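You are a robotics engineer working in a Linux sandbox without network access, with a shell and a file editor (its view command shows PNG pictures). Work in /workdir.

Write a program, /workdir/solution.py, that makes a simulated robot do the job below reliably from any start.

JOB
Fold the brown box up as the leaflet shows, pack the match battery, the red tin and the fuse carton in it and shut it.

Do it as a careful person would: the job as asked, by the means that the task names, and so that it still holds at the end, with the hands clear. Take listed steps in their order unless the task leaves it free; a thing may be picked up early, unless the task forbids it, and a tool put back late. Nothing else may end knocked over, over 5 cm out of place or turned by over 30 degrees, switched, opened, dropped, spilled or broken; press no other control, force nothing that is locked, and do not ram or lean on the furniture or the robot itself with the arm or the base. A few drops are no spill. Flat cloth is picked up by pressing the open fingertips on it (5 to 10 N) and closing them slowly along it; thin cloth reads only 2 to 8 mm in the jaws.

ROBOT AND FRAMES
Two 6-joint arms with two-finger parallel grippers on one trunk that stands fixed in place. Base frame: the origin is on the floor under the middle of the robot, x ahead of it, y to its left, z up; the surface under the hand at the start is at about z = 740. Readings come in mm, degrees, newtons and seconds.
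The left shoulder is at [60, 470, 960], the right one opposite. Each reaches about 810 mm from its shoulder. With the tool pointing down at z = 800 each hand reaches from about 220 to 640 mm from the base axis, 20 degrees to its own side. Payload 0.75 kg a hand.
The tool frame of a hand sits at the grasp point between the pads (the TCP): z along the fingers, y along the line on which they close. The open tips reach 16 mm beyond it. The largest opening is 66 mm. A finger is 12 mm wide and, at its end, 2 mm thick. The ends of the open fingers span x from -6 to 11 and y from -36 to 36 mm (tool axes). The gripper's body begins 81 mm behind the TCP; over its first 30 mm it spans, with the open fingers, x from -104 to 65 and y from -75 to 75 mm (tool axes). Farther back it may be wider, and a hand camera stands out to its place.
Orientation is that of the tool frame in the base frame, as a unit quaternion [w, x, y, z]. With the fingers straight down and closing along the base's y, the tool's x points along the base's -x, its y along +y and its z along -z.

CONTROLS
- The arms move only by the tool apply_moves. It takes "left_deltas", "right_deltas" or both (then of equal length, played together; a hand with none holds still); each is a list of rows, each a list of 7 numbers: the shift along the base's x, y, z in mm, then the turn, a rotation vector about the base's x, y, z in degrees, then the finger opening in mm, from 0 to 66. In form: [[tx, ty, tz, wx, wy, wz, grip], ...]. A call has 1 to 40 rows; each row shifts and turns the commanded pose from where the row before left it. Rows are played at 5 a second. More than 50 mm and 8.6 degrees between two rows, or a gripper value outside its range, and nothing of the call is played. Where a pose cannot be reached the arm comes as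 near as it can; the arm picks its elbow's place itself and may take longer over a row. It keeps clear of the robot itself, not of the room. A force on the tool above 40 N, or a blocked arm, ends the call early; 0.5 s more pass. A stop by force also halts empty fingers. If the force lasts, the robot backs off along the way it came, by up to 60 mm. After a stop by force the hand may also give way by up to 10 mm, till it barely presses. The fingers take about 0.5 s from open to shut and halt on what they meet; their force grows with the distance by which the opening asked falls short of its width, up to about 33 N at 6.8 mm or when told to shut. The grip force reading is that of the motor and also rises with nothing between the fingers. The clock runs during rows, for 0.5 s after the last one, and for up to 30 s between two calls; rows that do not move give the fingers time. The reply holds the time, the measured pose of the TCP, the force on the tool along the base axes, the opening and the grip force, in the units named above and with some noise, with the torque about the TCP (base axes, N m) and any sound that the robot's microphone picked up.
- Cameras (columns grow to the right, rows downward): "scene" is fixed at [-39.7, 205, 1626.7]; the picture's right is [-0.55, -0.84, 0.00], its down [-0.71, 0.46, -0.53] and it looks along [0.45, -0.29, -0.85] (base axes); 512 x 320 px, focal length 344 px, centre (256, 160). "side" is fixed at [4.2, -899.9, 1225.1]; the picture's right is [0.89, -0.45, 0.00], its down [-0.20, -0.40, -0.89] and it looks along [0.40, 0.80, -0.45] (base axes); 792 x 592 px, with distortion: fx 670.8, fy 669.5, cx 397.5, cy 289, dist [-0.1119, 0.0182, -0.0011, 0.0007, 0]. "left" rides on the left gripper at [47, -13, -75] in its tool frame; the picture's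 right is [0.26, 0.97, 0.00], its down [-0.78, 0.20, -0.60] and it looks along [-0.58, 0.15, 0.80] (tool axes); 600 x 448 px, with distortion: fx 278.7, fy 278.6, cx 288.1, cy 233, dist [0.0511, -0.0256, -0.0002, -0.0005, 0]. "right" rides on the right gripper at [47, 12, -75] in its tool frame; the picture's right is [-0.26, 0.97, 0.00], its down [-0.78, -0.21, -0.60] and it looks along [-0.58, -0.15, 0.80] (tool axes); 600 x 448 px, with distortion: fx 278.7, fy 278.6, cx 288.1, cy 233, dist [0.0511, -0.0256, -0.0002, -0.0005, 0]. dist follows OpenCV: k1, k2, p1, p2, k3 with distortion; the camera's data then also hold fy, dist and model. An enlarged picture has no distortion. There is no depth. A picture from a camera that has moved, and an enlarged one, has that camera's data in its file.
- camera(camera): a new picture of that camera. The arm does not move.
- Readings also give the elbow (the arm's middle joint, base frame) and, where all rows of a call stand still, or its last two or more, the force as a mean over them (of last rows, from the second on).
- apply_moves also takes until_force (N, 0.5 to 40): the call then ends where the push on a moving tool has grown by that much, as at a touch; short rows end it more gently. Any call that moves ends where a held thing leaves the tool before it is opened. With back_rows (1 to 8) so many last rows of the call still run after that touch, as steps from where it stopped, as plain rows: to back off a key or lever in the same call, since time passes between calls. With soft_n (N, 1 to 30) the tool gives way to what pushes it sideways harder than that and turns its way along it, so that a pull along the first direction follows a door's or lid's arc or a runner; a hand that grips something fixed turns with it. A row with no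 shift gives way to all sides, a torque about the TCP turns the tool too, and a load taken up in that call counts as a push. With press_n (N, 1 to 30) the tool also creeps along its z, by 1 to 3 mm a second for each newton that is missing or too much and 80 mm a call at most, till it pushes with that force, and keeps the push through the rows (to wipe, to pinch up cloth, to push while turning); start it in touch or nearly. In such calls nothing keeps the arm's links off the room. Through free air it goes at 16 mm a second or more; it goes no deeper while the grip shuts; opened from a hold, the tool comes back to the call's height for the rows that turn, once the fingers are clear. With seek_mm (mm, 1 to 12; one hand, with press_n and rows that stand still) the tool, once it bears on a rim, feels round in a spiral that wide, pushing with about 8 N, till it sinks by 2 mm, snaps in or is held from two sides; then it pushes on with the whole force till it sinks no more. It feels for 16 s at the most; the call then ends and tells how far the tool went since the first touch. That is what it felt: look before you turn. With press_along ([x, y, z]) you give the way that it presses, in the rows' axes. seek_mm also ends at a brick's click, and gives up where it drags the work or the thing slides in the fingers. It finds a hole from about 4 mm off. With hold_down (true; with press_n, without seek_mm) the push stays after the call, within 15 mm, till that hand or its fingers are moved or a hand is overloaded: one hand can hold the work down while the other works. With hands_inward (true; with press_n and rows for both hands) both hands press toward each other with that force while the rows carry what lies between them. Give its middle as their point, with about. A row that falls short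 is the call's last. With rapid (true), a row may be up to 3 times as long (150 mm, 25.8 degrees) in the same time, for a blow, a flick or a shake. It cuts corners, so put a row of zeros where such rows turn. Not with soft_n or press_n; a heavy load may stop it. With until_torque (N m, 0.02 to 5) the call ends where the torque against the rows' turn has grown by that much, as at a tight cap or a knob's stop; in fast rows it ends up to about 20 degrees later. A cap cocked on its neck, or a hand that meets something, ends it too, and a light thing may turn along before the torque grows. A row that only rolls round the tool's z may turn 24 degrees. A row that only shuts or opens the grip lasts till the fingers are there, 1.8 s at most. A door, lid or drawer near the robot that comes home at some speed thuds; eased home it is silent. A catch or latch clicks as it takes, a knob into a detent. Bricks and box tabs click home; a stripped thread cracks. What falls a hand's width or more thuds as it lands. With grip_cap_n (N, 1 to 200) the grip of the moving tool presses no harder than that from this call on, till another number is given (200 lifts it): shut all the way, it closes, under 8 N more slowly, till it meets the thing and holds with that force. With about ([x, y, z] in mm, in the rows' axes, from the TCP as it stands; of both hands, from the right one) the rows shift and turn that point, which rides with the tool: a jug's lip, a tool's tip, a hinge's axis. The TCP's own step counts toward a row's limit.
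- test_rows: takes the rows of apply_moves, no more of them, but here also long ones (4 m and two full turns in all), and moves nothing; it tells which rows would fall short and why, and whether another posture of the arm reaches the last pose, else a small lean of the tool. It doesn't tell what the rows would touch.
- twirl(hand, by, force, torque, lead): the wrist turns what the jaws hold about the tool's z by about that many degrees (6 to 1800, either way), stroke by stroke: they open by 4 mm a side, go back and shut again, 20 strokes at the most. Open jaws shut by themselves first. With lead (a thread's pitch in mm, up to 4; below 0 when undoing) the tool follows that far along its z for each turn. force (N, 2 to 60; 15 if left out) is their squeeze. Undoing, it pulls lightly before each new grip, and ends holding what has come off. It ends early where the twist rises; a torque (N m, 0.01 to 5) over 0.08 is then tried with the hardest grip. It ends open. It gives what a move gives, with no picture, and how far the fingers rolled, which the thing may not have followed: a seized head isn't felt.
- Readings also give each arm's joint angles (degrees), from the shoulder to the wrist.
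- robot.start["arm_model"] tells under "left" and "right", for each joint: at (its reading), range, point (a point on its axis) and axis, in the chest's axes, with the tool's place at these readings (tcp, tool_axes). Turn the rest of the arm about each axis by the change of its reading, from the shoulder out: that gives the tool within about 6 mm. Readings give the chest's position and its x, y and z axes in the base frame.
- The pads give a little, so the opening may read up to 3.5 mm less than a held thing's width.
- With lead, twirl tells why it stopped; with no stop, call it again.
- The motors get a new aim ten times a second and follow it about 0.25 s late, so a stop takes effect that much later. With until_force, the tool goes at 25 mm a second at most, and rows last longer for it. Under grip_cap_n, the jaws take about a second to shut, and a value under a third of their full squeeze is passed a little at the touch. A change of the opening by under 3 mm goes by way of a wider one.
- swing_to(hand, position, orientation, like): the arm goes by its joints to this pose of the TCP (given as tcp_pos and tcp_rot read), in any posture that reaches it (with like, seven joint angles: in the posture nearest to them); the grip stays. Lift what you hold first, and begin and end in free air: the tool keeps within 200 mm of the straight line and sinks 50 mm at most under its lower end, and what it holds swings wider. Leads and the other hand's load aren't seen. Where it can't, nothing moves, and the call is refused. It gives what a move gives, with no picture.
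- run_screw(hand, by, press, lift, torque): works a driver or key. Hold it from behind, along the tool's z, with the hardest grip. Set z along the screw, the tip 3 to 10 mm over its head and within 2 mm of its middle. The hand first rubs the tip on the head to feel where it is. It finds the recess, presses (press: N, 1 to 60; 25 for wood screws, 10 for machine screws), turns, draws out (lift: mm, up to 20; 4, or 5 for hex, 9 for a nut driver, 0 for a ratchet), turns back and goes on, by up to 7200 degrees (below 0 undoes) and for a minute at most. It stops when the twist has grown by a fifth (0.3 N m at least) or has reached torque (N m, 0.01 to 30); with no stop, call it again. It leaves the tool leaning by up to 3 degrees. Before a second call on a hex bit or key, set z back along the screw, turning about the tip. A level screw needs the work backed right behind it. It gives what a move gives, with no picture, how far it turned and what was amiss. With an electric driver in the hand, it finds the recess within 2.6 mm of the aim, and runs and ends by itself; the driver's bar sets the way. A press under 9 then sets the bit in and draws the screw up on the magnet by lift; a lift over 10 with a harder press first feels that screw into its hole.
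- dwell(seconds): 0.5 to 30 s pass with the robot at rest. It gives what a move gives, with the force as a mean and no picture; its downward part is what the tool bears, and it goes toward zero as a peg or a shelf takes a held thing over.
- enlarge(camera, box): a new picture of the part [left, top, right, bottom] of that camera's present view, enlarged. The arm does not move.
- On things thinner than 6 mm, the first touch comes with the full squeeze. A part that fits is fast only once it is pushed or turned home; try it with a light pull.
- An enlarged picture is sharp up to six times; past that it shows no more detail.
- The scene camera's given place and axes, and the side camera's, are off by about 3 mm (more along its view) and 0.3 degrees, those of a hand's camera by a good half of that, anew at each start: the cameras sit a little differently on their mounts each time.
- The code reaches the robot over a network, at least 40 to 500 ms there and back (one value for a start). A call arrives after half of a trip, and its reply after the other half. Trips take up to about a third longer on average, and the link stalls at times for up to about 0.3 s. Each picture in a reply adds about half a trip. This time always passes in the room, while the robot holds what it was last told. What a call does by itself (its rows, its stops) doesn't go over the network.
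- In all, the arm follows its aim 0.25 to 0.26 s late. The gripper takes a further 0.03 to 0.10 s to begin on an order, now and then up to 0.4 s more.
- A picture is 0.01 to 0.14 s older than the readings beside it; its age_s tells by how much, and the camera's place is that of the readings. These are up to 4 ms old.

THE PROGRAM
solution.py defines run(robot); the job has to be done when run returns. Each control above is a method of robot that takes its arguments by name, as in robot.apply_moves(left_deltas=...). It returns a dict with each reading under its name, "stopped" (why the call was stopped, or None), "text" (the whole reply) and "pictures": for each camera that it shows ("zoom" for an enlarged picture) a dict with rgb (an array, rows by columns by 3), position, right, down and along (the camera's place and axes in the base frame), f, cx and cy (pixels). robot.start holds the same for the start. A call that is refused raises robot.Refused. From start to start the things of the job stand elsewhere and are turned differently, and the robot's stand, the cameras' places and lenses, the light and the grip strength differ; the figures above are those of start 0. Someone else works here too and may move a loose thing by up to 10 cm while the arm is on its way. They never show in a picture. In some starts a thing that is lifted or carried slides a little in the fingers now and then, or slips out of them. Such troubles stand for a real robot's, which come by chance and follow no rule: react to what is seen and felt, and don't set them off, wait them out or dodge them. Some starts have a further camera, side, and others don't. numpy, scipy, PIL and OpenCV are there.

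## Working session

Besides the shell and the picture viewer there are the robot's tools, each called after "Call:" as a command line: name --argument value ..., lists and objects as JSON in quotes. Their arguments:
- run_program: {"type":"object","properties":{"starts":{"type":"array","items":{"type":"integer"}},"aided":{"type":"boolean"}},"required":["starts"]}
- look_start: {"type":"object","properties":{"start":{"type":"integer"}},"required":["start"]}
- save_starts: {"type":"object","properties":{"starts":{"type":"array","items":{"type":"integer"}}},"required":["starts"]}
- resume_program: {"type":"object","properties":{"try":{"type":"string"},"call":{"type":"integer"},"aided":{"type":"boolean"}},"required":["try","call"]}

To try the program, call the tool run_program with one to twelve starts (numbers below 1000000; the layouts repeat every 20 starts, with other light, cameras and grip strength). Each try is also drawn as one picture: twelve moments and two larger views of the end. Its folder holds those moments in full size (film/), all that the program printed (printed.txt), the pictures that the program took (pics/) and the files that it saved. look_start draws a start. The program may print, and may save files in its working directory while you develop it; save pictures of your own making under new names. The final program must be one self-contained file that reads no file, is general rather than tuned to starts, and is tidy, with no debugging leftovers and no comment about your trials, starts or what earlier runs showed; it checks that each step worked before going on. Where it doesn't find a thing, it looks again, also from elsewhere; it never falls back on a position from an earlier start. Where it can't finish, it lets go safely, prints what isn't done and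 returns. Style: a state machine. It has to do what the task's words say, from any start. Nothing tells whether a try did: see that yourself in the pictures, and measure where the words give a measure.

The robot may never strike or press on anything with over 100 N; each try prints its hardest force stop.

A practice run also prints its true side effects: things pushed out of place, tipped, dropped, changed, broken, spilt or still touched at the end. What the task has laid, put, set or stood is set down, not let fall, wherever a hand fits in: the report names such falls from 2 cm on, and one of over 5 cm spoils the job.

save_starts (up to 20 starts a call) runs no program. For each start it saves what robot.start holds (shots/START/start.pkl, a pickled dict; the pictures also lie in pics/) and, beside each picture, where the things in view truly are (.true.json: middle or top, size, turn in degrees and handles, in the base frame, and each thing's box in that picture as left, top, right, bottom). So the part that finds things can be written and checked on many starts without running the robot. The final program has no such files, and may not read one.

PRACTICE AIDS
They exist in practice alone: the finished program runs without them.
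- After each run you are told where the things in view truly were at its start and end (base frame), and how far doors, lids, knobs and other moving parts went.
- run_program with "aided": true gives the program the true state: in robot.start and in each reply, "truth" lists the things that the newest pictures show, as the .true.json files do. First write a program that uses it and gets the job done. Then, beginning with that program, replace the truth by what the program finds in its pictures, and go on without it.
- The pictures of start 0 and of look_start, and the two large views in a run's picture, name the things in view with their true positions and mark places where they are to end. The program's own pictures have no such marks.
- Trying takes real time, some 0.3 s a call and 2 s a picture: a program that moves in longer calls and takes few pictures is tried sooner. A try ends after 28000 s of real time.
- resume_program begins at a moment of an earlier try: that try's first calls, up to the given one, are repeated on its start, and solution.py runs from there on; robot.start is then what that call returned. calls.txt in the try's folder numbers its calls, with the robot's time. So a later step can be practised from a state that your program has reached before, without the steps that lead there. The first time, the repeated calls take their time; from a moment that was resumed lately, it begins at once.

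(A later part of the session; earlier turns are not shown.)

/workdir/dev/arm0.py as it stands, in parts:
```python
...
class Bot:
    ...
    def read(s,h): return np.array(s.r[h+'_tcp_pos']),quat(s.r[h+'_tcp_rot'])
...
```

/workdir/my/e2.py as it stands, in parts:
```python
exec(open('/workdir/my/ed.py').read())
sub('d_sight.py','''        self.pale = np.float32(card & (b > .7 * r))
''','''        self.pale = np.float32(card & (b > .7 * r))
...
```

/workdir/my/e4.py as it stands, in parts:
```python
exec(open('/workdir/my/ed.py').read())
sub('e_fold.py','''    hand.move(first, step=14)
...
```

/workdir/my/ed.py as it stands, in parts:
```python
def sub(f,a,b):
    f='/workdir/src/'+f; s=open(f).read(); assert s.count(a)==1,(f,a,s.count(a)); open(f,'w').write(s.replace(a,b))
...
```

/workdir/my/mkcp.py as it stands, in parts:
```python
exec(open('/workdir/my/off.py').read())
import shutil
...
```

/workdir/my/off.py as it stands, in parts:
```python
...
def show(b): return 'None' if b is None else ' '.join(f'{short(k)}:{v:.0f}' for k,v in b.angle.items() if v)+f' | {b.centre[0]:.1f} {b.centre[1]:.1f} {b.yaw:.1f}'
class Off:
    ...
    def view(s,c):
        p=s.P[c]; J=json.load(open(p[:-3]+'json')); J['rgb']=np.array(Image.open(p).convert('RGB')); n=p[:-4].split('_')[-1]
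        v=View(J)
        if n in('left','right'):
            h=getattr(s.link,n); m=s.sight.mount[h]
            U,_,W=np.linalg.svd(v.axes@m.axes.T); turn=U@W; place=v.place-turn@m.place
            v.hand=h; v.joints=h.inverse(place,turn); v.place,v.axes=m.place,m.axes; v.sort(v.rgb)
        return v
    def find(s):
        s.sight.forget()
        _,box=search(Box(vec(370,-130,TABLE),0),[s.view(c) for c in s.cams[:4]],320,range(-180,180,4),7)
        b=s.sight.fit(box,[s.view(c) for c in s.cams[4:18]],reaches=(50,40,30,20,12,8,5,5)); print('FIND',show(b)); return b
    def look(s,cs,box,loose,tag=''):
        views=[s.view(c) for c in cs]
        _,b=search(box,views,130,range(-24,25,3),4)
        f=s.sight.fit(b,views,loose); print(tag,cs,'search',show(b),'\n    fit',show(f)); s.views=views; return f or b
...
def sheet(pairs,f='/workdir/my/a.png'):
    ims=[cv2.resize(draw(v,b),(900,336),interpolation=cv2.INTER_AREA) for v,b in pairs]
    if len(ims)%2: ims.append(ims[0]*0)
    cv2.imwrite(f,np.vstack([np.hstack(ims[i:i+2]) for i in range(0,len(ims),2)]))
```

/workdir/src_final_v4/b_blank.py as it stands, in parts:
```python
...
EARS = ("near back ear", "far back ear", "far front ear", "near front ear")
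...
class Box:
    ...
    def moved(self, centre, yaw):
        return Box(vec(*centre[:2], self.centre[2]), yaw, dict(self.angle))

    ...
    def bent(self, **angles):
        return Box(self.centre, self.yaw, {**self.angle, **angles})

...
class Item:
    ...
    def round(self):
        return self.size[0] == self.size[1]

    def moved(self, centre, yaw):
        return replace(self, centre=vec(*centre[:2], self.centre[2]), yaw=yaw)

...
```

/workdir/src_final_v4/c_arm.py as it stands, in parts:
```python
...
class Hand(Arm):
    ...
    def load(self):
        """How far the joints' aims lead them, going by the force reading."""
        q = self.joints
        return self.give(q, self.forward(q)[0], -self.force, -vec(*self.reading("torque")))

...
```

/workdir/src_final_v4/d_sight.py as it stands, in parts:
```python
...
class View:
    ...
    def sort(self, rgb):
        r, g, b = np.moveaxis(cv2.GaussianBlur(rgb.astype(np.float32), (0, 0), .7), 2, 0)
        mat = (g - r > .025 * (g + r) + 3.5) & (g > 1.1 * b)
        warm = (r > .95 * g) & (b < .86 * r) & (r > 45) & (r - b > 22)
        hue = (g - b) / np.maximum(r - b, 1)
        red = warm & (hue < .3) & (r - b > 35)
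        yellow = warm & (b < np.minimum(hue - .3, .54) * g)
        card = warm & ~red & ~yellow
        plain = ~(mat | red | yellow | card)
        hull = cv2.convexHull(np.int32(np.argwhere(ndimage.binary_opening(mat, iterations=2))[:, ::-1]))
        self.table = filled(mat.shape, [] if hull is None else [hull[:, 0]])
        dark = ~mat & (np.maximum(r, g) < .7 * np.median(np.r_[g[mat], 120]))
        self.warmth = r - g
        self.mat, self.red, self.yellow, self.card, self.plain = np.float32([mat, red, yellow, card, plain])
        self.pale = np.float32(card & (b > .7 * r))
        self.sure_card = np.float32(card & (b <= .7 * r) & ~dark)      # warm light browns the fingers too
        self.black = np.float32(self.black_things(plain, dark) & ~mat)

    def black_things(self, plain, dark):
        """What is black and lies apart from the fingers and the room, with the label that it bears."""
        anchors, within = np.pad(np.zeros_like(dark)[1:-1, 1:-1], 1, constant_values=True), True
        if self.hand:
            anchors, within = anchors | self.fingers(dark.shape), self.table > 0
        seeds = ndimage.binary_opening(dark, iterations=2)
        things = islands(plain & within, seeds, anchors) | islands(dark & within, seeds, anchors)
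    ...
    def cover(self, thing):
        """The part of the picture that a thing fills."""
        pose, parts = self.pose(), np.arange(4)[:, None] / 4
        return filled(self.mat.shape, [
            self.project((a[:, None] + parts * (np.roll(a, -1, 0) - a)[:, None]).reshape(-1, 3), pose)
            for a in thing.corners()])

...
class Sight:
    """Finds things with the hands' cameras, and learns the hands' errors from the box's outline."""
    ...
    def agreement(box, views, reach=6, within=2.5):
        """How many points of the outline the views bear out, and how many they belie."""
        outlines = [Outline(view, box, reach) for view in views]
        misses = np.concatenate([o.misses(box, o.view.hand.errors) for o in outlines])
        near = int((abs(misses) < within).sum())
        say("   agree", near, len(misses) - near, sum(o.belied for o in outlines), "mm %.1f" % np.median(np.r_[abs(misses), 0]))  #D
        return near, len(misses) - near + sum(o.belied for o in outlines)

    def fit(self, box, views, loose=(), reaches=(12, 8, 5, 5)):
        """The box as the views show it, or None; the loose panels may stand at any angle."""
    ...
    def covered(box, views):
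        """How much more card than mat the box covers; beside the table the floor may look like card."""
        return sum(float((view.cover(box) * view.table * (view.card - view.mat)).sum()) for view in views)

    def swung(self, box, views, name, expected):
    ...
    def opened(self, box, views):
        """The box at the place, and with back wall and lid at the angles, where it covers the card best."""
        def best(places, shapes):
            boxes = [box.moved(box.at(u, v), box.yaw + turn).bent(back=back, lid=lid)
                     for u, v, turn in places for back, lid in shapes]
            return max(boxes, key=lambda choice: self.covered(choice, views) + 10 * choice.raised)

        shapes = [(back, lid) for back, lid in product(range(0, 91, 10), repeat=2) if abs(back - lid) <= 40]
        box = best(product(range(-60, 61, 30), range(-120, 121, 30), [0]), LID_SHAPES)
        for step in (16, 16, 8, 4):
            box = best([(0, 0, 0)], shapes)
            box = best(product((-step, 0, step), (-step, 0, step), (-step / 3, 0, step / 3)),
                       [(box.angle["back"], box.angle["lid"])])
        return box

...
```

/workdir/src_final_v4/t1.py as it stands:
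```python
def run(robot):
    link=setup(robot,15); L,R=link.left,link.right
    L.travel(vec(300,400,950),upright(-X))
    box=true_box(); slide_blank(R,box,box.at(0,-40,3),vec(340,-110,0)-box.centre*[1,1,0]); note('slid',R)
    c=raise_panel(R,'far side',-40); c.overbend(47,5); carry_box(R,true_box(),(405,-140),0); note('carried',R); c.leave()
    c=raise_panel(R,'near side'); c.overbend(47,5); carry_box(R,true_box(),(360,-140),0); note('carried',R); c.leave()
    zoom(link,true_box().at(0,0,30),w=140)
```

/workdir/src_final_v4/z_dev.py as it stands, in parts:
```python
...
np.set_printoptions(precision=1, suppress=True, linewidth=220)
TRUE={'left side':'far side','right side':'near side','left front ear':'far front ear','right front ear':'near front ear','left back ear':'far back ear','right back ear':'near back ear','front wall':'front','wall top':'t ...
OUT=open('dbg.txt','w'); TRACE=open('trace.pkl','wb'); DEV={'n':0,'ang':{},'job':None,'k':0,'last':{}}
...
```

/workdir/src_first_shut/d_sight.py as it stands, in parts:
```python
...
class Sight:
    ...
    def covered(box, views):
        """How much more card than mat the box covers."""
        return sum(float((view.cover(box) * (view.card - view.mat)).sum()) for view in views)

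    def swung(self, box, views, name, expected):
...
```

View /workdir/runs/110_start114/film.png

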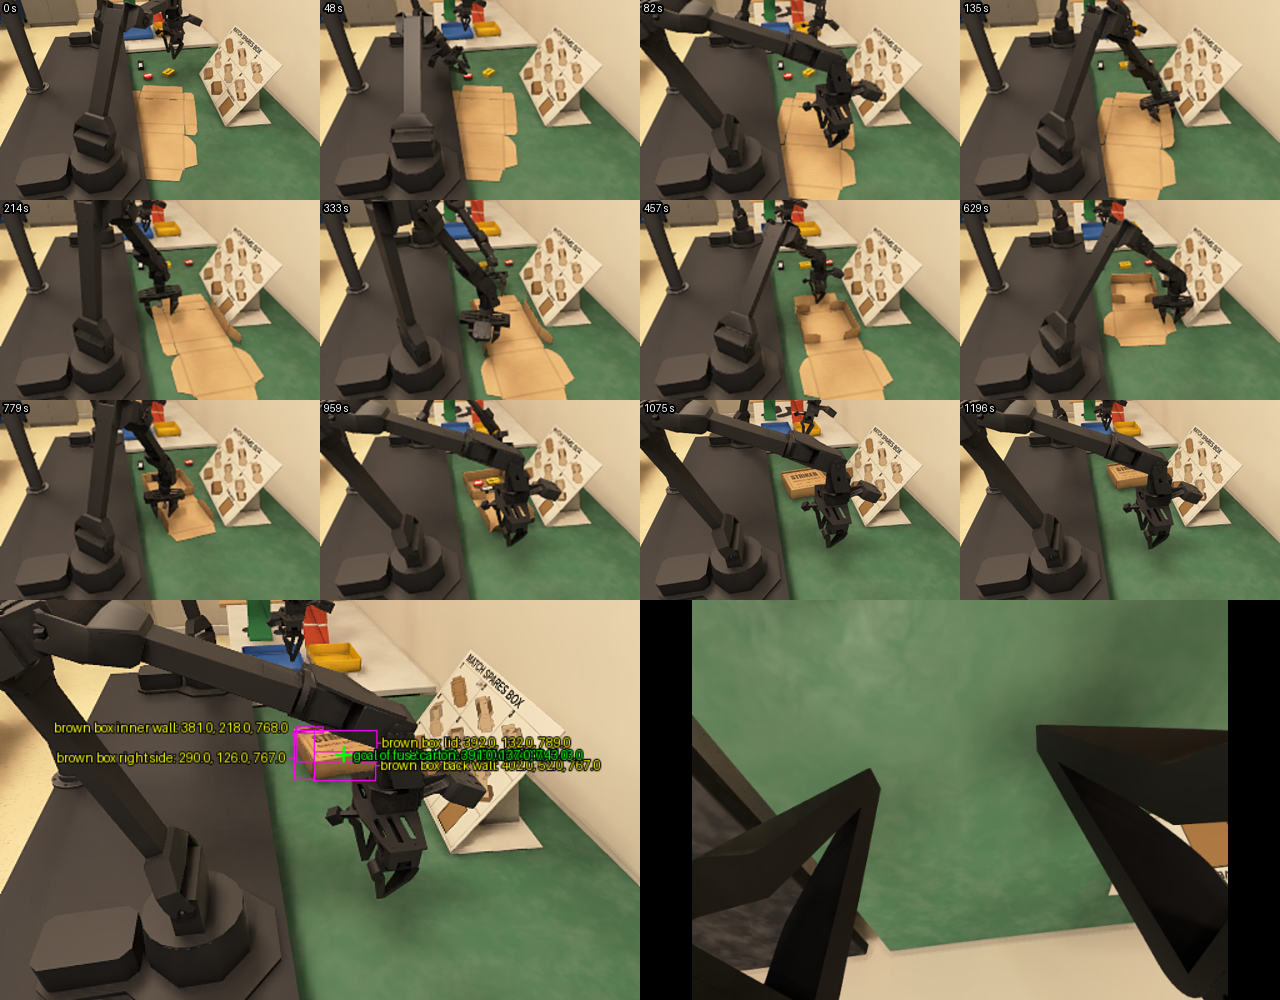

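```bash
cd /workdir; cat src/f_pack.py | sed -n '/^class Lid/,$p'; awk '$2>930' runs/110_start114/calls.txt | awk '{printf "%s@%s%s ", $1,$2,($4=="camera"?"C":"")}'; ls runs/110_start114/pics/*.png | tail -32 | xargs -n1 basename | tr '\n' ' '
```

```text
class Lid:
    """The right hand raises the lid from behind and braces it, the left one tucks the flap in."""

    def __init__(self, link, box):
        self.link, self.left, self.right, self.box = link, link.left, link.right, box
        self.ahead = box.way(0, 1)

    def bent(self, back, lid, flap=None):
        return self.box.bent(back=back, lid=lid, flap=flap or self.box.angle["flap"])

    def on_lid(self, back, lid, distance):
        return self.bent(back, lid).on("lid", 0, PANELS["lid"].pivot[1] - distance, 0)

    def rolled(self, hand, roll):
        """Closing along the box's length, with the fingers pointing ahead by `roll`."""
        straight = hand.easiest(self.box.at(0, -60, 60), upright(self.box.way(1, 0)))
        return leaning(straight, self.ahead, roll)

    def finger(self, hand, gap, ahead):
        """The tip of the finger that is ahead (1) or behind (-1)."""
        return TIP + ahead * np.sign(self.rolled(hand, 0)[:, 1] @ self.ahead) * gap / 2 * Y

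    def astride(self, hand, behind, ahead, **more):
        span = ahead - behind
        return Goal((ahead + behind) / 2, self.rolled(hand, atan2(span[2], span @ self.ahead)),
                    norm(span), **more)

    def close(self):
        """Tells whether the lid went down. It is given up as soon as something jams."""
        self.hold_box()
        if self.box.raised < 25:
            self.lift()
        if self.box.raised < 55:
            steep = self.raise_from_behind()
        else:
            steep = self.right.travel(self.box.at(0, -290, 140), self.rolled(self.right, 62), 0)
        self.link.clear_height = TABLE + 205
        braced = steep and self.push_back_wall() and self.fold_over()
        if dev_fail("fold"): braced = False  #D
        self.release_box()
        down = braced and self.tuck()
        if not down:
            self.link.clear_height = TABLE + 250
        self.withdraw()
        return down

    def hold_box(self):
        hand, spot = self.left, self.box.at(101.5, 46, 43)
        turn = leaning(hand.easiest(spot, upright(self.ahead)), -self.ahead, 50)
        hand.travel(spot + self.box.way(0, 70, 60), turn, 26)
        hand.settle(spot + 30 * Z, turn, within=2.5)
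        hand.move(Goal(spot), Goal(grip=0, rows=3), step=12)
        note("held", hand)  #D
        if not hand.pinches:
            raise Trouble("the side wall was missed")

    def haul(self, there):
        hand = self.left
        hand.settle(there.at(*self.box.local(hand.at())), about_z(there.yaw - self.box.yaw) @ hand.pose[1],
                    within=4)
        self.box = there
        self.release_box()

    def release_box(self):
        hand = self.left
        hand.bear(Goal(hand.at(), grip=20, rows=3))
        hand.move(Goal(hand.at() + self.box.way(0, 10, 14)), Goal(hand.at() + self.box.way(0, 80, 50)))

    def lift(self):
        """Raise the lid by its flap, far enough for it to stay off the table.

        It is kept taut, so that the back wall's crease bends and not the lid's own.
        """
        hand = self.right
        if not Crease(hand, self.box, "flap").pinch(self.box.angle["flap"], 18):
            raise Trouble("the flap was missed")

        def held(back, lid, flap, stretch):
            outward = self.box.way(0, -cos(back + lid), sin(back + lid))
            return Goal(self.bent(back, lid, flap).on("flap", 0, -301 - 19) + stretch * outward,
                        self.rolled(hand, 90 - back - lid - flap))

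        hand.move(held(8, 0, 82, 4), held(20, 0, 72, 9), held(33, 2, 64, 13), held(45, 5, 60, 13),
                  held(56, 10, 58, 12), step=20)
        note("lifted", hand)  #D
        hand.move(held(45, 5, 62, 5), held(33, 2, 66, 2), held(24, 0, 68, 0),
                  Goal(grip=36, rows=3), step=20)
        hand.move(Goal(hand.at() + 55 * Z - 15 * self.ahead))
        self.link.clear_height = TABLE + 150
        note("let go", hand)  #D

    def polar(self, angle, radius):
        """The fingertips at an angle about the back wall's crease."""
        return Goal(self.box.at(0, -86.5 - radius * cos(angle), radius * sin(angle)))

    def raise_from_behind(self):
        """Get under the lid and push it up and over, so that it stays steep.

        The fingertips slide outward: so the back wall bends first, and the wings pass over the ears.
        """
        hand, turn = self.right, self.rolled(self.right, 62)
        start = self.box.at(0, -330, 34)
        hand.travel(self.box.at(0, -345, 64), turn, 0)
        hand.settle(start, turn, within=3)
        note("behind", hand)  #D
        free = hand.move(*[self.polar(*spot) for spot in
                           ((10, 184), (25, 176), (40, 176), (55, 179), (70, 182))], step=18)
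        note("raised", hand)  #D
        if dev_fail("raise"): free = False  #D
        free = free and hand.move(*[Goal(self.on_lid(*spot)) for spot in
                                    ((78, 22, 135), (86, 40, 137), (89, 57, 139))], step=18)
        note("over", hand)  #D
        hand.move(Goal(self.box.at(0, -110, 165)), Goal(self.box.at(0, -290, 140)))
        note("away", hand)  #D
        return free

    def push_back_wall(self):
        """Come in low behind the raised lid and push the back wall upright."""
        hand, turn = self.right, self.rolled(self.right, 62)
        hand.move(Goal(self.box.at(0, -280, 34), turn, 0))
        hand.settle(self.box.at(0, -200, 31), turn, within=3)
        note("low", hand)  #D
        free = hand.move(*[self.polar(angle, 60) for angle in (*range(32, 89, 8), 93)], step=12)
        note("back up", hand)  #D
        return free

    def braced(self, lid, distance, height, **more):
        return self.astride(self.right, self.bent(90, lid).on("back", 0, -86.5 - height, 0),
                            self.on_lid(90, lid, distance), **more)

    def fold_over(self):
        hand = self.right
        tip, flatter = hand.at(), self.rolled(hand, 44)
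        hand.move(Goal(tip, flatter), Goal(tip, flatter, 32, tool=self.finger(hand, 32, 1), rows=3))
        note("open", hand)  #D
        for state in ((45, 22, 34), (54, 35, 33), (61, 44, 32), (67, 46, 32)):
            if not hand.move(self.braced(*state, rows=4), persist=True):
                return False
            note("fold", hand)  #D
        return True

    def tucking(self, lid, flap, farther=0):
        """`farther` makes up for the box giving way."""
        return self.astride(self.left, self.on_lid(90, lid, 143 - farther),
                            self.bent(90, lid, flap).on("flap", 0, -301 - 23, farther), rows=3)

    def pressing(self, lid, gap, **more):
        return Goal(self.on_lid(90, lid, 143), self.rolled(self.left, 0), gap,
                    tool=self.finger(self.left, gap, -1), **more)

    def tuck(self):
        """Bend the flap in and press the lid down; the box backs up against the bracing finger."""
        hand, rest = self.left, self.box.angle["flap"]
        brace = self.box.local(self.right.at(self.finger(self.right, self.right.gap, -1)))[1]
        say("   brace", brace)  #D
        self.box = self.box.moved(self.box.at(0, brace + 88), self.box.yaw)
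        first = self.pressing(46, OPEN)
        hand.travel(first.point + 15 * Z, first.turn, OPEN, first.tool)
        hand.settle(first.point, first.turn, first.tool, within=2.5)
        for goal in (self.pressing(56, OPEN, rows=3), self.pressing(66, OPEN, rows=3),
                     self.tucking(66, rest - 12), self.tucking(65, 82), self.tucking(65, 103),
                     self.tucking(66, 103, 7), self.tucking(78, 103, 7), self.tucking(80, 100),
                     self.pressing(80, 36, rows=5), self.pressing(90, 36, rows=4)):
            if not hand.move(goal, persist=True):
                return False
            note("tuck", hand, self.finger(hand, hand.gap, 1))  #D
            if dev_fail("tuck"): return False  #D
        hand.push(Goal(force=-15 * Z, rows=3))
        note("home", hand)  #D
        return self.felt_down

    @property
    def felt_down(self):
        """Whether the fingers that press on the lid stand as low as the box's rim."""
        return self.left.at()[2] < TABLE + 63

    def press_home(self):
        """Press down a lid whose flap is in the box."""
        spot = self.box.on("lid", 0, PANELS["lid"].pivot[1] - 143, 0)
        press_on(self.left, spot, self.rolled(self.left, 0), 10, 0)
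        self.left.push(Goal(self.on_lid(90, 90, 143), rows=4), Goal(force=-20 * Z, rows=3))
        down = self.felt_down
        self.left.let_go(rise=5)
        self.left.rise(TABLE + 110)
        return down

    def withdraw(self):
        self.left.let_go(OPEN, 5)
        self.left.rise(self.link.clear_height - 20)
        self.right.bear(Goal(self.right.at() + self.box.way(0, -8, 5), rows=2))
        self.right.move(Goal(self.right.at() + self.box.way(0, -70, 25)), Goal(self.box.at(0, -290, 150)))
        note("withdrawn", self.right)  #D
578@930.8 579@931.9 580@933.8 581@935.0 582@936.2 583@938.5 584@941.2 585@941.4C 586@942.7 587@942.9C 588@946.1 589@948.5 590@948.7C 591@950.1 592@950.2C 593@952.0 594@952.2C 595@952.5C 596@955.3 597@956.6 598@957.5 599@958.4 600@959.2 601@961.7 602@963.9 603@964.8 604@967.0 605@970.7 606@974.4 607@975.4 608@977.7 609@978.8 610@982.7 611@985.8 612@988.8 613@990.3 614@991.5 615@992.5 616@996.0 617@997.8 618@999.3 619@1000.8 620@1002.2 621@1003.8 622@1005.0 623@1006.5 624@1009.9 625@1010.8 626@1011.7 627@1013.0 628@1014.2 629@1015.5 630@1016.8 631@1018.0 632@1019.8 633@1021.3 634@1023.2 635@1025.4 636@1026.9 637@1028.4 638@1030.0 639@1031.7 640@1032.8 641@1035.3 642@1038.1 643@1039.9 644@1040.1C 645@1041.7 646@1041.8C 647@1046.5 648@1049.6 649@1049.7C 650@1051.2 651@1051.5C 652@1054.9 653@1057.8 654@1057.9C 655@1059.3 656@1059.5C 657@1062.4 658@1065.7 659@1065.8C 660@1067.4 661@1067.6C 662@1071.0 663@1073.4 664@1073.6C 665@1075.0 666@1075.1C 667@1075.3C 668@1075.6C 669@1079.1 670@1083.3 671@1083.5C 672@1085.1 673@1085.2C 674@1089.4 675@1092.0 676@1092.2C 677@1093.5 678@1093.7C 679@1093.9C 680@1094.2C 681@1096.6 682@1097.6 683@1100.1 684@1103.1 685@1103.2C 686@1104.8 687@1104.9C 688@1108.3 689@1110.8 690@1110.9C 691@1112.3 692@1112.4C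 693@1115.4 694@1119.5 695@1119.6C 696@1120.8 697@1120.9C 698@1125.2 699@1127.6 700@1127.7C 701@1129.2 702@1129.3C 703@1129.6C 704@1129.8C 705@1131.0C 706@1134.3 707@1135.6 708@1136.5 709@1138.7 710@1141.4 711@1142.8 712@1144.1 713@1147.6 714@1149.5 715@1151.0 716@1152.4 717@1153.9 718@1155.3 719@1156.7 720@1158.1 721@1161.6 722@1162.5 723@1163.7 724@1165.0 725@1166.4 726@1167.7 727@1168.9 728@1170.2 729@1171.6 730@1172.9 731@1175.2 732@1176.6 733@1177.8 734@1179.5 735@1181.1 736@1182.2 737@1184.6 738@1187.3 739@1189.1 740@1189.3C 741@1190.9 742@1191.0C 743@1195.6 650_left.png 701_left.png 703_left.png 706_right.png 708_right.png 711_left.png 713_left.png 717_right.png 719_right.png 722_left.png 724_left.png 725_scene.png 726_side.png 729_right.png 731_right.png 734_left.png 736_left.png 737_scene.png 738_side.png 743_right.png 745_right.png 748_left.png 750_left.png 753_right.png 755_right.png 758_left.png 760_left.png 761_scene.png 762_side.png 763_left.png 799_left.png 801_left.png 
```

```bash
cd /workdir; cat > my/o114.py <<'E'
exec(open('/workdir/my/off.py').read())
o=Off(114,110); b=o.find()
N={'far side':90,'near side':90,'front':90,'top':80,'inner':100,'far wing':90,'near wing':90,'flap':65,**dict.fromkeys(EARS,88)}
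b=o.look([585,587,590,592],b.moved((360,48),8).bent(**N),[])
pairs=[]
def lid(cs,b):
    views=[o.view(c) for c in cs]; g=o.sight.opened(b,views); f=o.sight.fit(g,views,['back','lid']); print(cs,'opened',show(g),'\n   fit',show(f)); pairs.extend((v,f or g) for v in views); return f or g
b=lid([644,646],b)
b=lid([740,742],b)
pairs+=[(o.view(c),pairs[0][1]) for c in (649,651,654,656)]
sheet(pairs)
E
ls shots/114 2>/dev/null || echo none
```

```text
none
```

Call:
save_starts --starts '[114,113,119]'

```text
shots/114: start.pkl, pics/000_scene.true.json, pics/000_right.true.json, pics/000_left.true.json, pics/000_side.true.json
shots/113: start.pkl, pics/000_scene.true.json, pics/000_right.true.json, pics/000_left.true.json, pics/000_side.true.json
shots/119: start.pkl, pics/000_scene.true.json, pics/000_right.true.json, pics/000_left.true.json, pics/000_side.true.json
```

```bash
cd /workdir; python3 my/o114.py
```

```text
   agree 1273 2 10 mm 0.2
FIND  | 290.0 -121.1 -14.0
   agree 785 21 5 mm 0.3
 [585, 587, 590, 592] search fs:90 ns:90 ffe:88 nfe:88 fbe:88 nbe:88 front:90 top:80 inner:100 fw:90 nw:90 flap:65 | 360.0 56.0 8.0 
    fit fs:91 ns:91 ffe:88 nfe:88 fbe:88 nbe:88 front:89 top:78 inner:100 fw:92 nw:96 flap:71 | 358.9 53.4 7.6
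   agree 388 8 81 mm 0.3
[644, 646] opened fs:91 ns:91 ffe:88 nfe:88 fbe:88 nbe:88 front:89 top:78 inner:100 back:90 lid:70 fw:92 nw:96 flap:71 | 350.9 52.4 8.9 
   fit fs:90 ns:91 ffe:88 nfe:88 fbe:87 nbe:87 front:85 top:77 inner:100 back:94 lid:14 fw:92 nw:96 flap:64 | 351.7 58.8 7.6
   agree 472 24 0 mm 0.4
[740, 742] opened fs:90 ns:91 ffe:88 nfe:88 fbe:87 nbe:87 front:85 top:77 inner:100 back:80 lid:90 fw:92 nw:96 flap:64 | 390.8 140.4 8.9 
   fit fs:89 ns:91 ffe:88 nfe:88 fbe:88 nbe:89 front:84 top:77 inner:100 back:92 lid:82 fw:92 nw:96 flap:64 | 391.6 134.0 7.5
```

View /workdir/my/a.png

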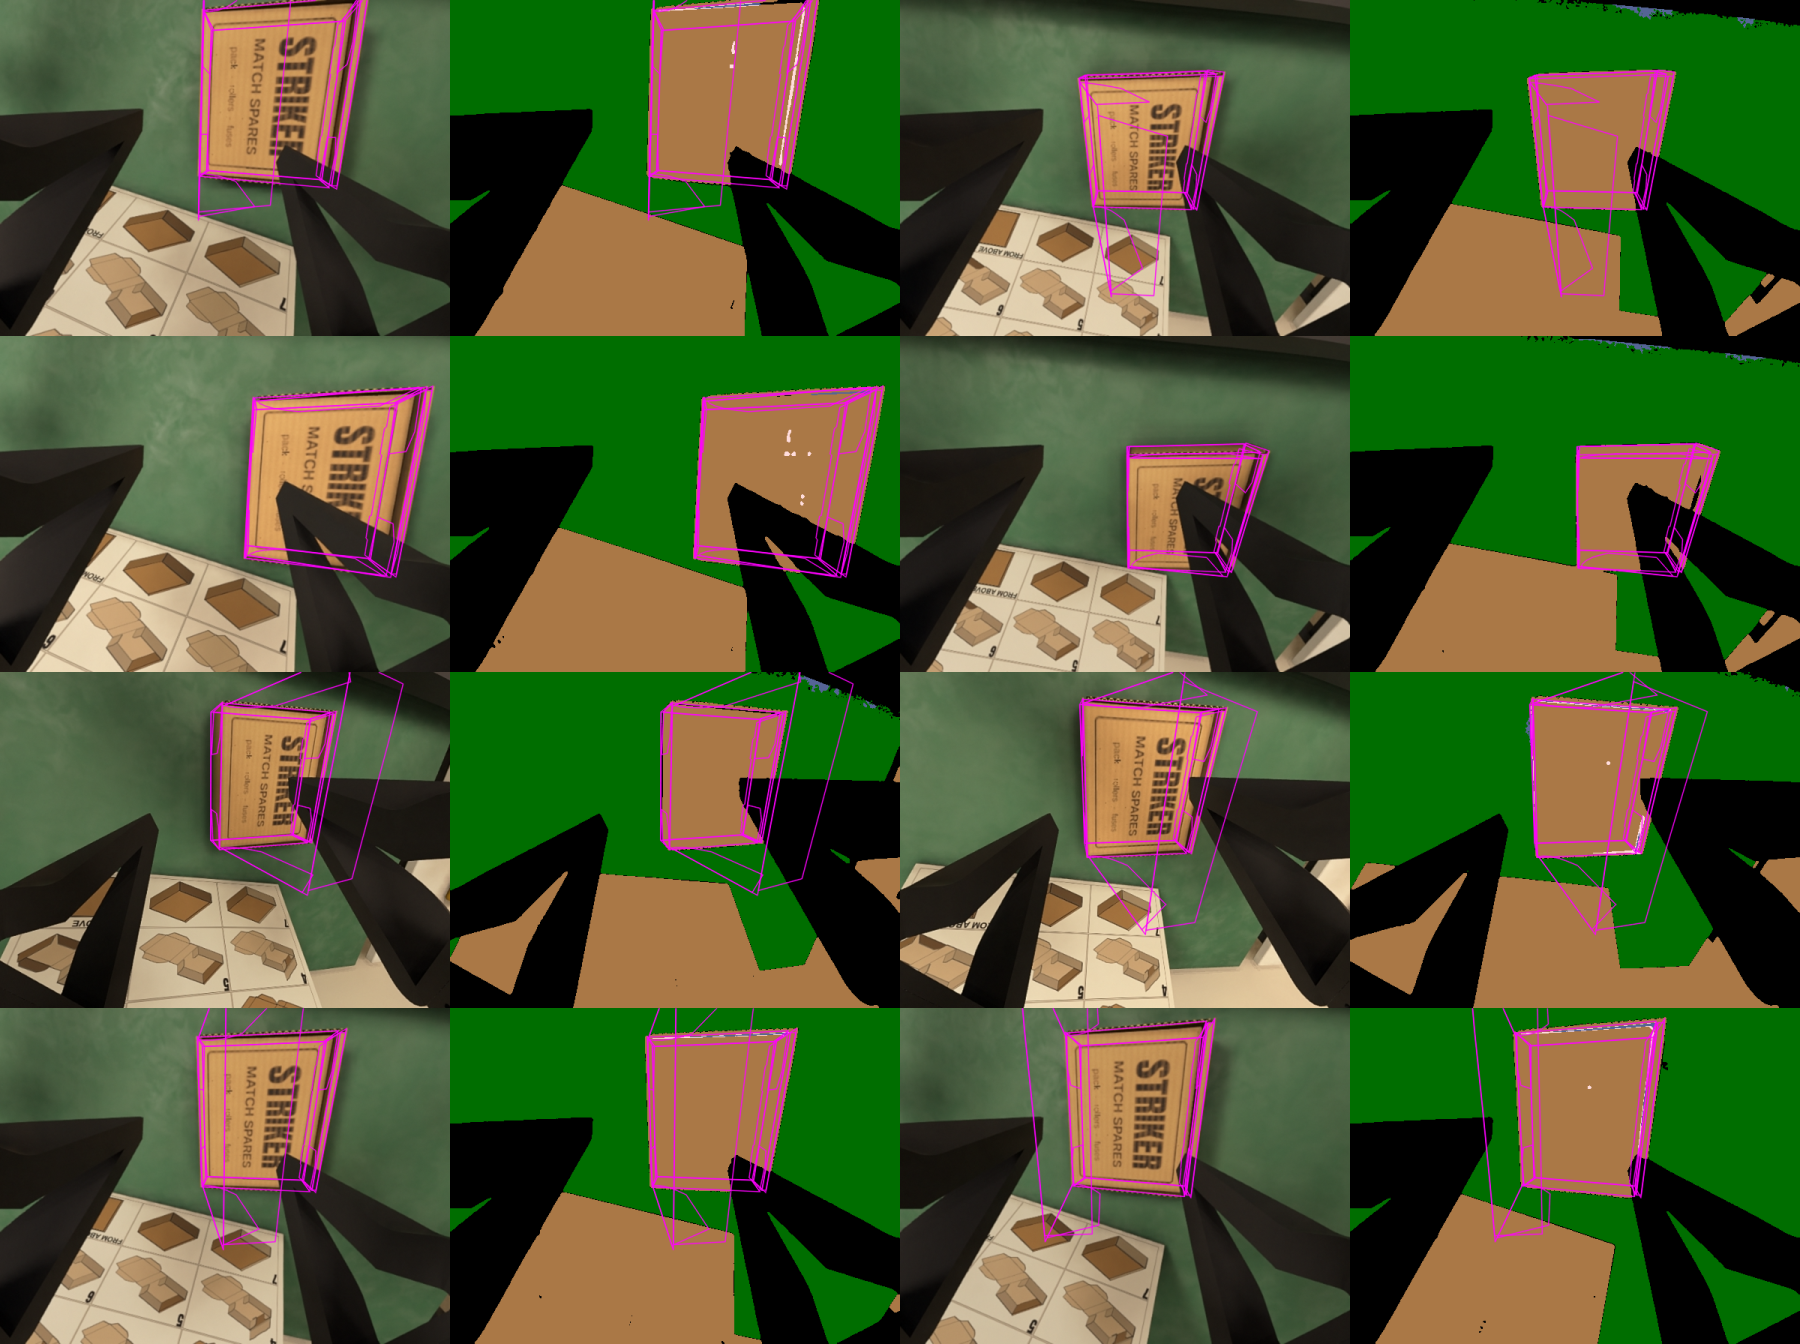

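```bash
cd /workdir; cat my/lids.py | head -30; cat > my/lidlist.py <<'E'
import pickle,glob
out=[]
for f in sorted(glob.glob('/workdir/runs/*/look*.pkl')):
    r=int(f.split('/')[-2][:3]) if f.split('/')[-2][:3].isdigit() else 0
    if r<70: continue
    try: L=pickle.load(open(f,'rb'))
    except Exception as e: continue
    if L['loose'] and L['truth'][0]: out.append((f,L['loose'],{k:round(v) for k,v in L['truth'][1].items()}))
pickle.dump(out,open('/workdir/my/looklist.pkl','wb'))
from collections import Counter
print(Counter(tuple(o[1]) for o in out))
print([(o[0].split('/')[-2],o[0][-6:-4],o[2].get('back'),o[2].get('lid')) for o in out if 'lid' in o[1]])
E
time python3 my/lidlist.py
```

```text
import re,sys,glob
for d in sorted(sum([glob.glob(f'runs/{p}*') for p in sys.argv[1:]],[])):
    try: L=open(d+'/dbg.txt').read().split('\n')
    except: continue
    ang={}; out=[]; on=False
    for l in L:
        t=l.split('TRUE')[1] if 'LOOK' in l and 'TRUE' in l else (l if 'LOOK' not in l else '')
        for k,v in re.findall(r'(\w+):(-?\d+)',t): ang[k]=int(v)
        if l.startswith('=====') and 'SHUT' in l: on=True; out.append('| SHUT b%s l%s fw%s nw%s fl%s e%s/%s:'%tuple(ang.get(k) for k in 'back lid fw nw flap fbe nbe'.split()))
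        m=re.search(r' [RL] (lifted|let go|raised|over|away|low|back up|open|fold|tuck|home|withdrawn|\w+ \w+|\w+) \[',l)
        if on and m and m[1] not in('held','behind','open'): out.append('%s %s,%s'%(m[1][:3],ang.get('back'),ang.get('lid',0)))
        if on and 'force on the tool' in l: out.append('STOP')
    if out: print(d[5:],re.sub(r'(tuc \S+ )+(?=tuc)','',' '.join(out)))
Counter({('near side',): 88, ('far side',): 67, ('front',): 50, ('back', 'lid'): 47, ('inner',): 47, ('far wing',): 42, ('near wing',): 42, ('flap',): 36, ('front', 'top', 'inner'): 25, ('top',): 2})
[('081_start9', '02', 0, 0), ('082_start9', '02', 43, 27), ('083_start9', '02', 90, 90), ('086_start33', '29', 43, 17), ('088_start25', '28', 90, 91), ('088_start34', '27', 88, 92), ('093_start44', '32', 90, 92), ('093_start45', '29', 87, 91), ('093_start46', '30', 89, 93), ('093_start48', '34', 87, 91), ('093_start49', '36', 88, 92), ('093_start51', '31', 88, 92), ('093_start52', '31', 88, 92), ('094_start45', '36', 90, 92), ('094_start46', '34', 88, 92), ('094_start47', '36', 88, 93), ('094_start48', '31', 88, 92), ('094_start53', '39', 88, 92), ('094_start57', '40', 90, 92), ('094_start58', '27', 88, 93), ('094_start59', '33', 87, 91), ('094_start60', '29', 88, 92), ('094_start67', '31', 88, 92), ('096_start61', '33', 88, 93), ('096_start62', '31', 88, 92), ('096_start62', '32', 88, 92), ('096_start63', '36', 88, 93), ('096_start64', '31', 88, 92), ('096_start65', '31', 46, 36), ('096_start65', '32', 46, 36), ('096_start65', '33', 46, 36), ('096_start66', '33', 87, 91), ('096_start68', '32', 88, 92), ('096_start69', '33', 88, 92), ('096_start70', '30', 89, 91), ('096_start71', '31', 88, 92), ('096_start72', '33', 89, 92), ('096_start73', '33', 88, 92), ('097_start65', '01', 88, 94), ('098_start65',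 '01', 90, 92), ('099_start65', '01', 18, 9), ('099_start65', '03', 46, 30), ('100_start65', '01', 46, 31), ('100_start65', '03', 47, 31), ('100_start65', '05', 48, 37), ('100_start65', '08', 87, 84), ('100_start65', '10', 88, 94)]
real	0m2.483s
user	0m0.388s
sys	0m0.565s
```

```bash
cd /workdir; cat > my/lidvar.py <<'E'
exec(open('/workdir/my/off.py').read())
def say(*a): pass
A=[o for o in pickle.load(open('/workdir/my/looklist.pkl','rb')) if 'lid' in o[1]]
A=[o for o in A if o[2].get('back',0)+o[2].get('lid',0)<176]+[o for o in A if o[2].get('back',0)+o[2].get('lid',0)>=176][3::6]
Sight.covered=staticmethod(lambda box,views: sum(float(cv2.mean(v.gain,v.cover(box))[0]*0+(v.gain[v.cover(box)>0]).sum()) for v in views) if 0 else sum(float(v.gain[v.cover(box)>0].sum()) for v in views))
def paleness(v):
    r,g,b=np.moveaxis(cv2.GaussianBlur(v.rgb.astype(np.float32),(0,0),.7),2,0); return b/np.maximum(r,1)
def trial(tag,sight,box,views,T):
    line=f'{tag} true {T}'; e=[h.errors for h in sight.hands]; d=sight.doubt
    for name in ('old','mat3','col'):
        for v in views:
            p=paleness(v); m=np.median(p[(v.cover(box.bent(back=90,lid=90))>0)&(v.sure_card>0)])
            v.gain=v.table*(v.card*((p<m+.17) if name=='col' else 1)-(3 if name=='mat3' else 1)*v.mat)
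        sight.hands[0].errors,sight.hands[1].errors=e; sight.doubt=d
        g=sight.opened(box,views); f=sight.fit(g,views,['back','lid'])
        line+=f" | {name} {g.angle['back']:.0f},{g.angle['lid']:.0f} -> "+('None' if not f else f"{f.angle['back']:.0f},{f.angle['lid']:.0f} {sight.agreement(f,views)}")
    print(line,flush=True)
k=int(sys.argv[1])
if k==0:
    o=Off(114,110); b=o.find()
    N={'far side':90,'near side':90,'front':90,'top':80,'inner':100,'far wing':90,'near wing':90,'flap':65,**dict.fromkeys(EARS,88)}
    b=o.look([585,587,590,592],b.moved((360,48),8).bent(**N),[])
    for cs in([644,646],[649,651,654,656],[740,742]): trial(f'114 {cs[0]}',o.sight,b,[o.view(c) for c in cs],(88,94))
for f,_,T in (A[3::2] if k==0 else A[:3]+A[4::2]):
    L,views,sight=load(f.split('/')[-2],int(f[-6:-4])); trial(f[14:-4],sight,Box(**L['guess']),views,(T.get('back'),T.get('lid')))
E
(OMP_NUM_THREADS=1 timeout 170 python3 my/lidvar.py 1 > /tmp/b.txt 2>&1 &); OMP_NUM_THREADS=1 timeout 170 python3 my/lidvar.py 0; sleep 3; cat /tmp/b.txt
```

```text
FIND  | 290.0 -121.1 -14.0
 [585, 587, 590, 592] search fs:90 ns:90 ffe:88 nfe:88 fbe:88 nbe:88 front:90 top:80 inner:100 fw:90 nw:90 flap:65 | 360.0 56.0 8.0 
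    fit fs:91 ns:91 ffe:88 nfe:88 fbe:88 nbe:88 front:89 top:78 inner:100 fw:92 nw:96 flap:71 | 358.9 53.4 7.6
114 644 true (88, 94) | old 90,70 -> 94,14 (388, 89) | mat3 90,90 -> 93,85 (460, 0) | col 90,70 -> 93,84 (506, 1)
114 649 true (88, 94) | old 90,90 -> 89,85 (1007, 106) | mat3 90,90 -> 89,85 (1009, 109) | col 90,90 -> 88,85 (1009, 100)
114 740 true (88, 94) | old 40,60 -> 118,65 (478, 17) | mat3 90,90 -> 85,90 (404, 17) | col 80,90 -> 84,91 (406, 18)
096_start65/look31 true (46, 36) | old 50,40 -> 46,36 (501, 2) | mat3 50,40 -> 45,36 (503, 3) | col 50,40 -> 46,36 (501, 2)
096_start65/look33 true (46, 36) | old 80,90 -> 59,118 (334, 95) | mat3 90,90 -> None | col 80,90 -> 59,118 (334, 95)
099_start65/look03 true (46, 30) | old 40,40 -> 44,34 (422, 13) | mat3 50,30 -> 44,33 (422, 14) | col 40,40 -> 44,34 (422, 13)
100_start65/look03 true (47, 31) | old 50,20 -> 47,31 (361, 3) | mat3 50,50 -> None | col 50,20 -> 47,31 (361, 3)
100_start65/look08 true (87, 84) | old 90,80 -> 90,81 (571, 12) | mat3 90,80 -> 90,81 (569, 13) | col 90,80 -> 90,81 (569, 13)
093_start52/look31 true (88, 92) | old 90,80 -> 89,90 (523, 13) | mat3 90,90 -> 89,90 (503, 12) | col 90,90 -> 89,91 (505, 5)
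096_start62/look31 true (88, 92) | old 90,80 -> None | mat3 90,90 -> 86,92 (318, 125) | col 90,80 -> None
098_start65/look01 true (90, 92) | old 80,90 -> 92,82 (541, 35) | mat3 90,90 -> 93,84 (544, 16) | col 80,90 -> 92,82 (541, 35)
081_start9/look02 true (0, 0) | old 0,0 -> -1,1 (737, 37) | mat3 0,0 -> -1,1 (737, 37) | col 0,0 -> -1,1 (737, 37)
082_start9/look02 true (43, 27) | old 50,10 -> 43,28 (394, 67) | mat3 30,40 -> 43,28 (385, 70) | col 50,10 -> 43,28 (394, 67)
086_start33/look29 true (43, 17) | old 40,20 -> 41,19 (463, 19) | mat3 50,10 -> 41,19 (463, 19) | col 40,20 -> 42,19 (462, 17)
096_start65/look32 true (46, 36) | old 90,60 -> None | mat3 90,70 -> None | col 90,60 -> None
099_start65/look01 true (18, 9) | old 30,0 -> 18,9 (381, 4) | mat3 30,0 -> 18,10 (382, 5) | col 30,0 -> 18,9 (381, 4)
100_start65/look01 true (46, 31) | old 50,20 -> 46,32 (423, 16) | mat3 50,30 -> 45,32 (423, 16) | col 50,20 -> 46,32 (423, 16)
100_start65/look05 true (48, 37) | old 60,20 -> 52,30 (422, 14) | mat3 60,20 -> 52,30 (422, 14) | col 50,30 -> 52,30 (422, 15)
093_start44/look32 true (90, 92) | old 90,90 -> 92,84 (528, 21) | mat3 90,90 -> 91,85 (524, 24) | col 90,90 -> 92,84 (528, 21)
094_start57/look40 true (90, 92) | old 90,90 -> 92,84 (520, 26) | mat3 80,90 -> 92,85 (524, 23) | col 90,90 -> 92,84 (520, 26)
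096_start69/look33 true (88, 92) | old 90,80 -> 90,88 (498, 19) | mat3 90,90 -> 89,88 (500, 16) | col 90,80 -> 90,88 (498, 19)
```

```bash
cd /workdir; cat > my/e5.py <<'E'
exec(open('/workdir/my/ed.py').read())
sub('d_sight.py','''        self.warmth = r - g
''','''        self.warmth, self.paleness = r - g, b / np.maximum(r, 1)
''')
sub('d_sight.py','''        self.black = np.float32(self.black_things(plain, dark) & ~mat)
''','''        self.black = np.float32(self.black_things(plain, dark) & ~mat)
        self.boxlike = self.table * (self.card - self.mat)      # beside the table the floor may look like card

    def discount_paper(self, box):
        """In warm light the leaflet passes for card, but it is paler than the box."""
        own = self.paleness[self.cover(box) * self.sure_card > 0]
        self.boxlike[(self.paleness > np.median(np.r_[own, 1]) + .17) & (self.card > 0)] = 0
''')
sub('d_sight.py','''        """How much more card than mat the box covers; beside the table the floor may look like card."""
        return sum(float((view.cover(box) * view.table * (view.card - view.mat)).sum()) for view in views)
''','''        """How much more card than mat the box covers."""
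        return sum(float((view.cover(box) * view.boxlike).sum()) for view in views)
''')
sub('d_sight.py','''        shapes = [(back, lid) for back, lid in product(range(0, 91, 10), repeat=2) if abs(back - lid) <= 40]
''','''        for view in views:
            view.discount_paper(box.bent(back=90, lid=90))
        shapes = [(back, lid) for back, lid in product(range(0, 91, 10), repeat=2) if abs(back - lid) <= 40]
''')
sub('d_sight.py','''      # beside the table the floor may look like card
''','''      # the floor may look like card
''')
E
python3 my/e5.py; sh fin.sh; python3 my/o114.py | tail -6; python3 my/tl.py runs/110_start113 runs/110_start119 runs/110_start114
```

```text
   agree 506 1 0 mm 0.4
[644, 646] opened fs:91 ns:91 ffe:88 nfe:88 fbe:88 nbe:88 front:89 top:78 inner:100 back:90 lid:70 fw:92 nw:96 flap:71 | 350.9 52.4 8.9 
   fit fs:90 ns:90 ffe:88 nfe:88 fbe:86 nbe:87 front:85 top:77 inner:100 back:93 lid:84 fw:91 nw:96 flap:63 | 352.0 59.1 7.6
   agree 533 45 0 mm 0.5
[740, 742] opened fs:90 ns:90 ffe:88 nfe:88 fbe:86 nbe:87 front:85 top:77 inner:100 back:90 lid:80 fw:91 nw:96 flap:63 | 391.3 132.3 6.3 
   fit fs:91 ns:90 ffe:88 nfe:88 fbe:88 nbe:89 front:85 top:77 inner:100 back:92 lid:79 fw:91 nw:96 flap:69 | 392.5 134.7 7.5
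runs/110_start113 541.0 664.0 moves from 343 to 402 59 last 404
runs/110_start113 664.0 773.0 moves from 424 to 475 51 last 477
runs/110_start113 773.0 900.0 moves from 496 to 564 68 last 566
runs/110_start119 546.0 666.0 moves from 336 to 389 53 last 391
runs/110_start119 666.0 798.0 moves from 410 to 481 71 last 483
runs/110_start114 489.0 614.0 moves from 320 to 387 67 last 389
```

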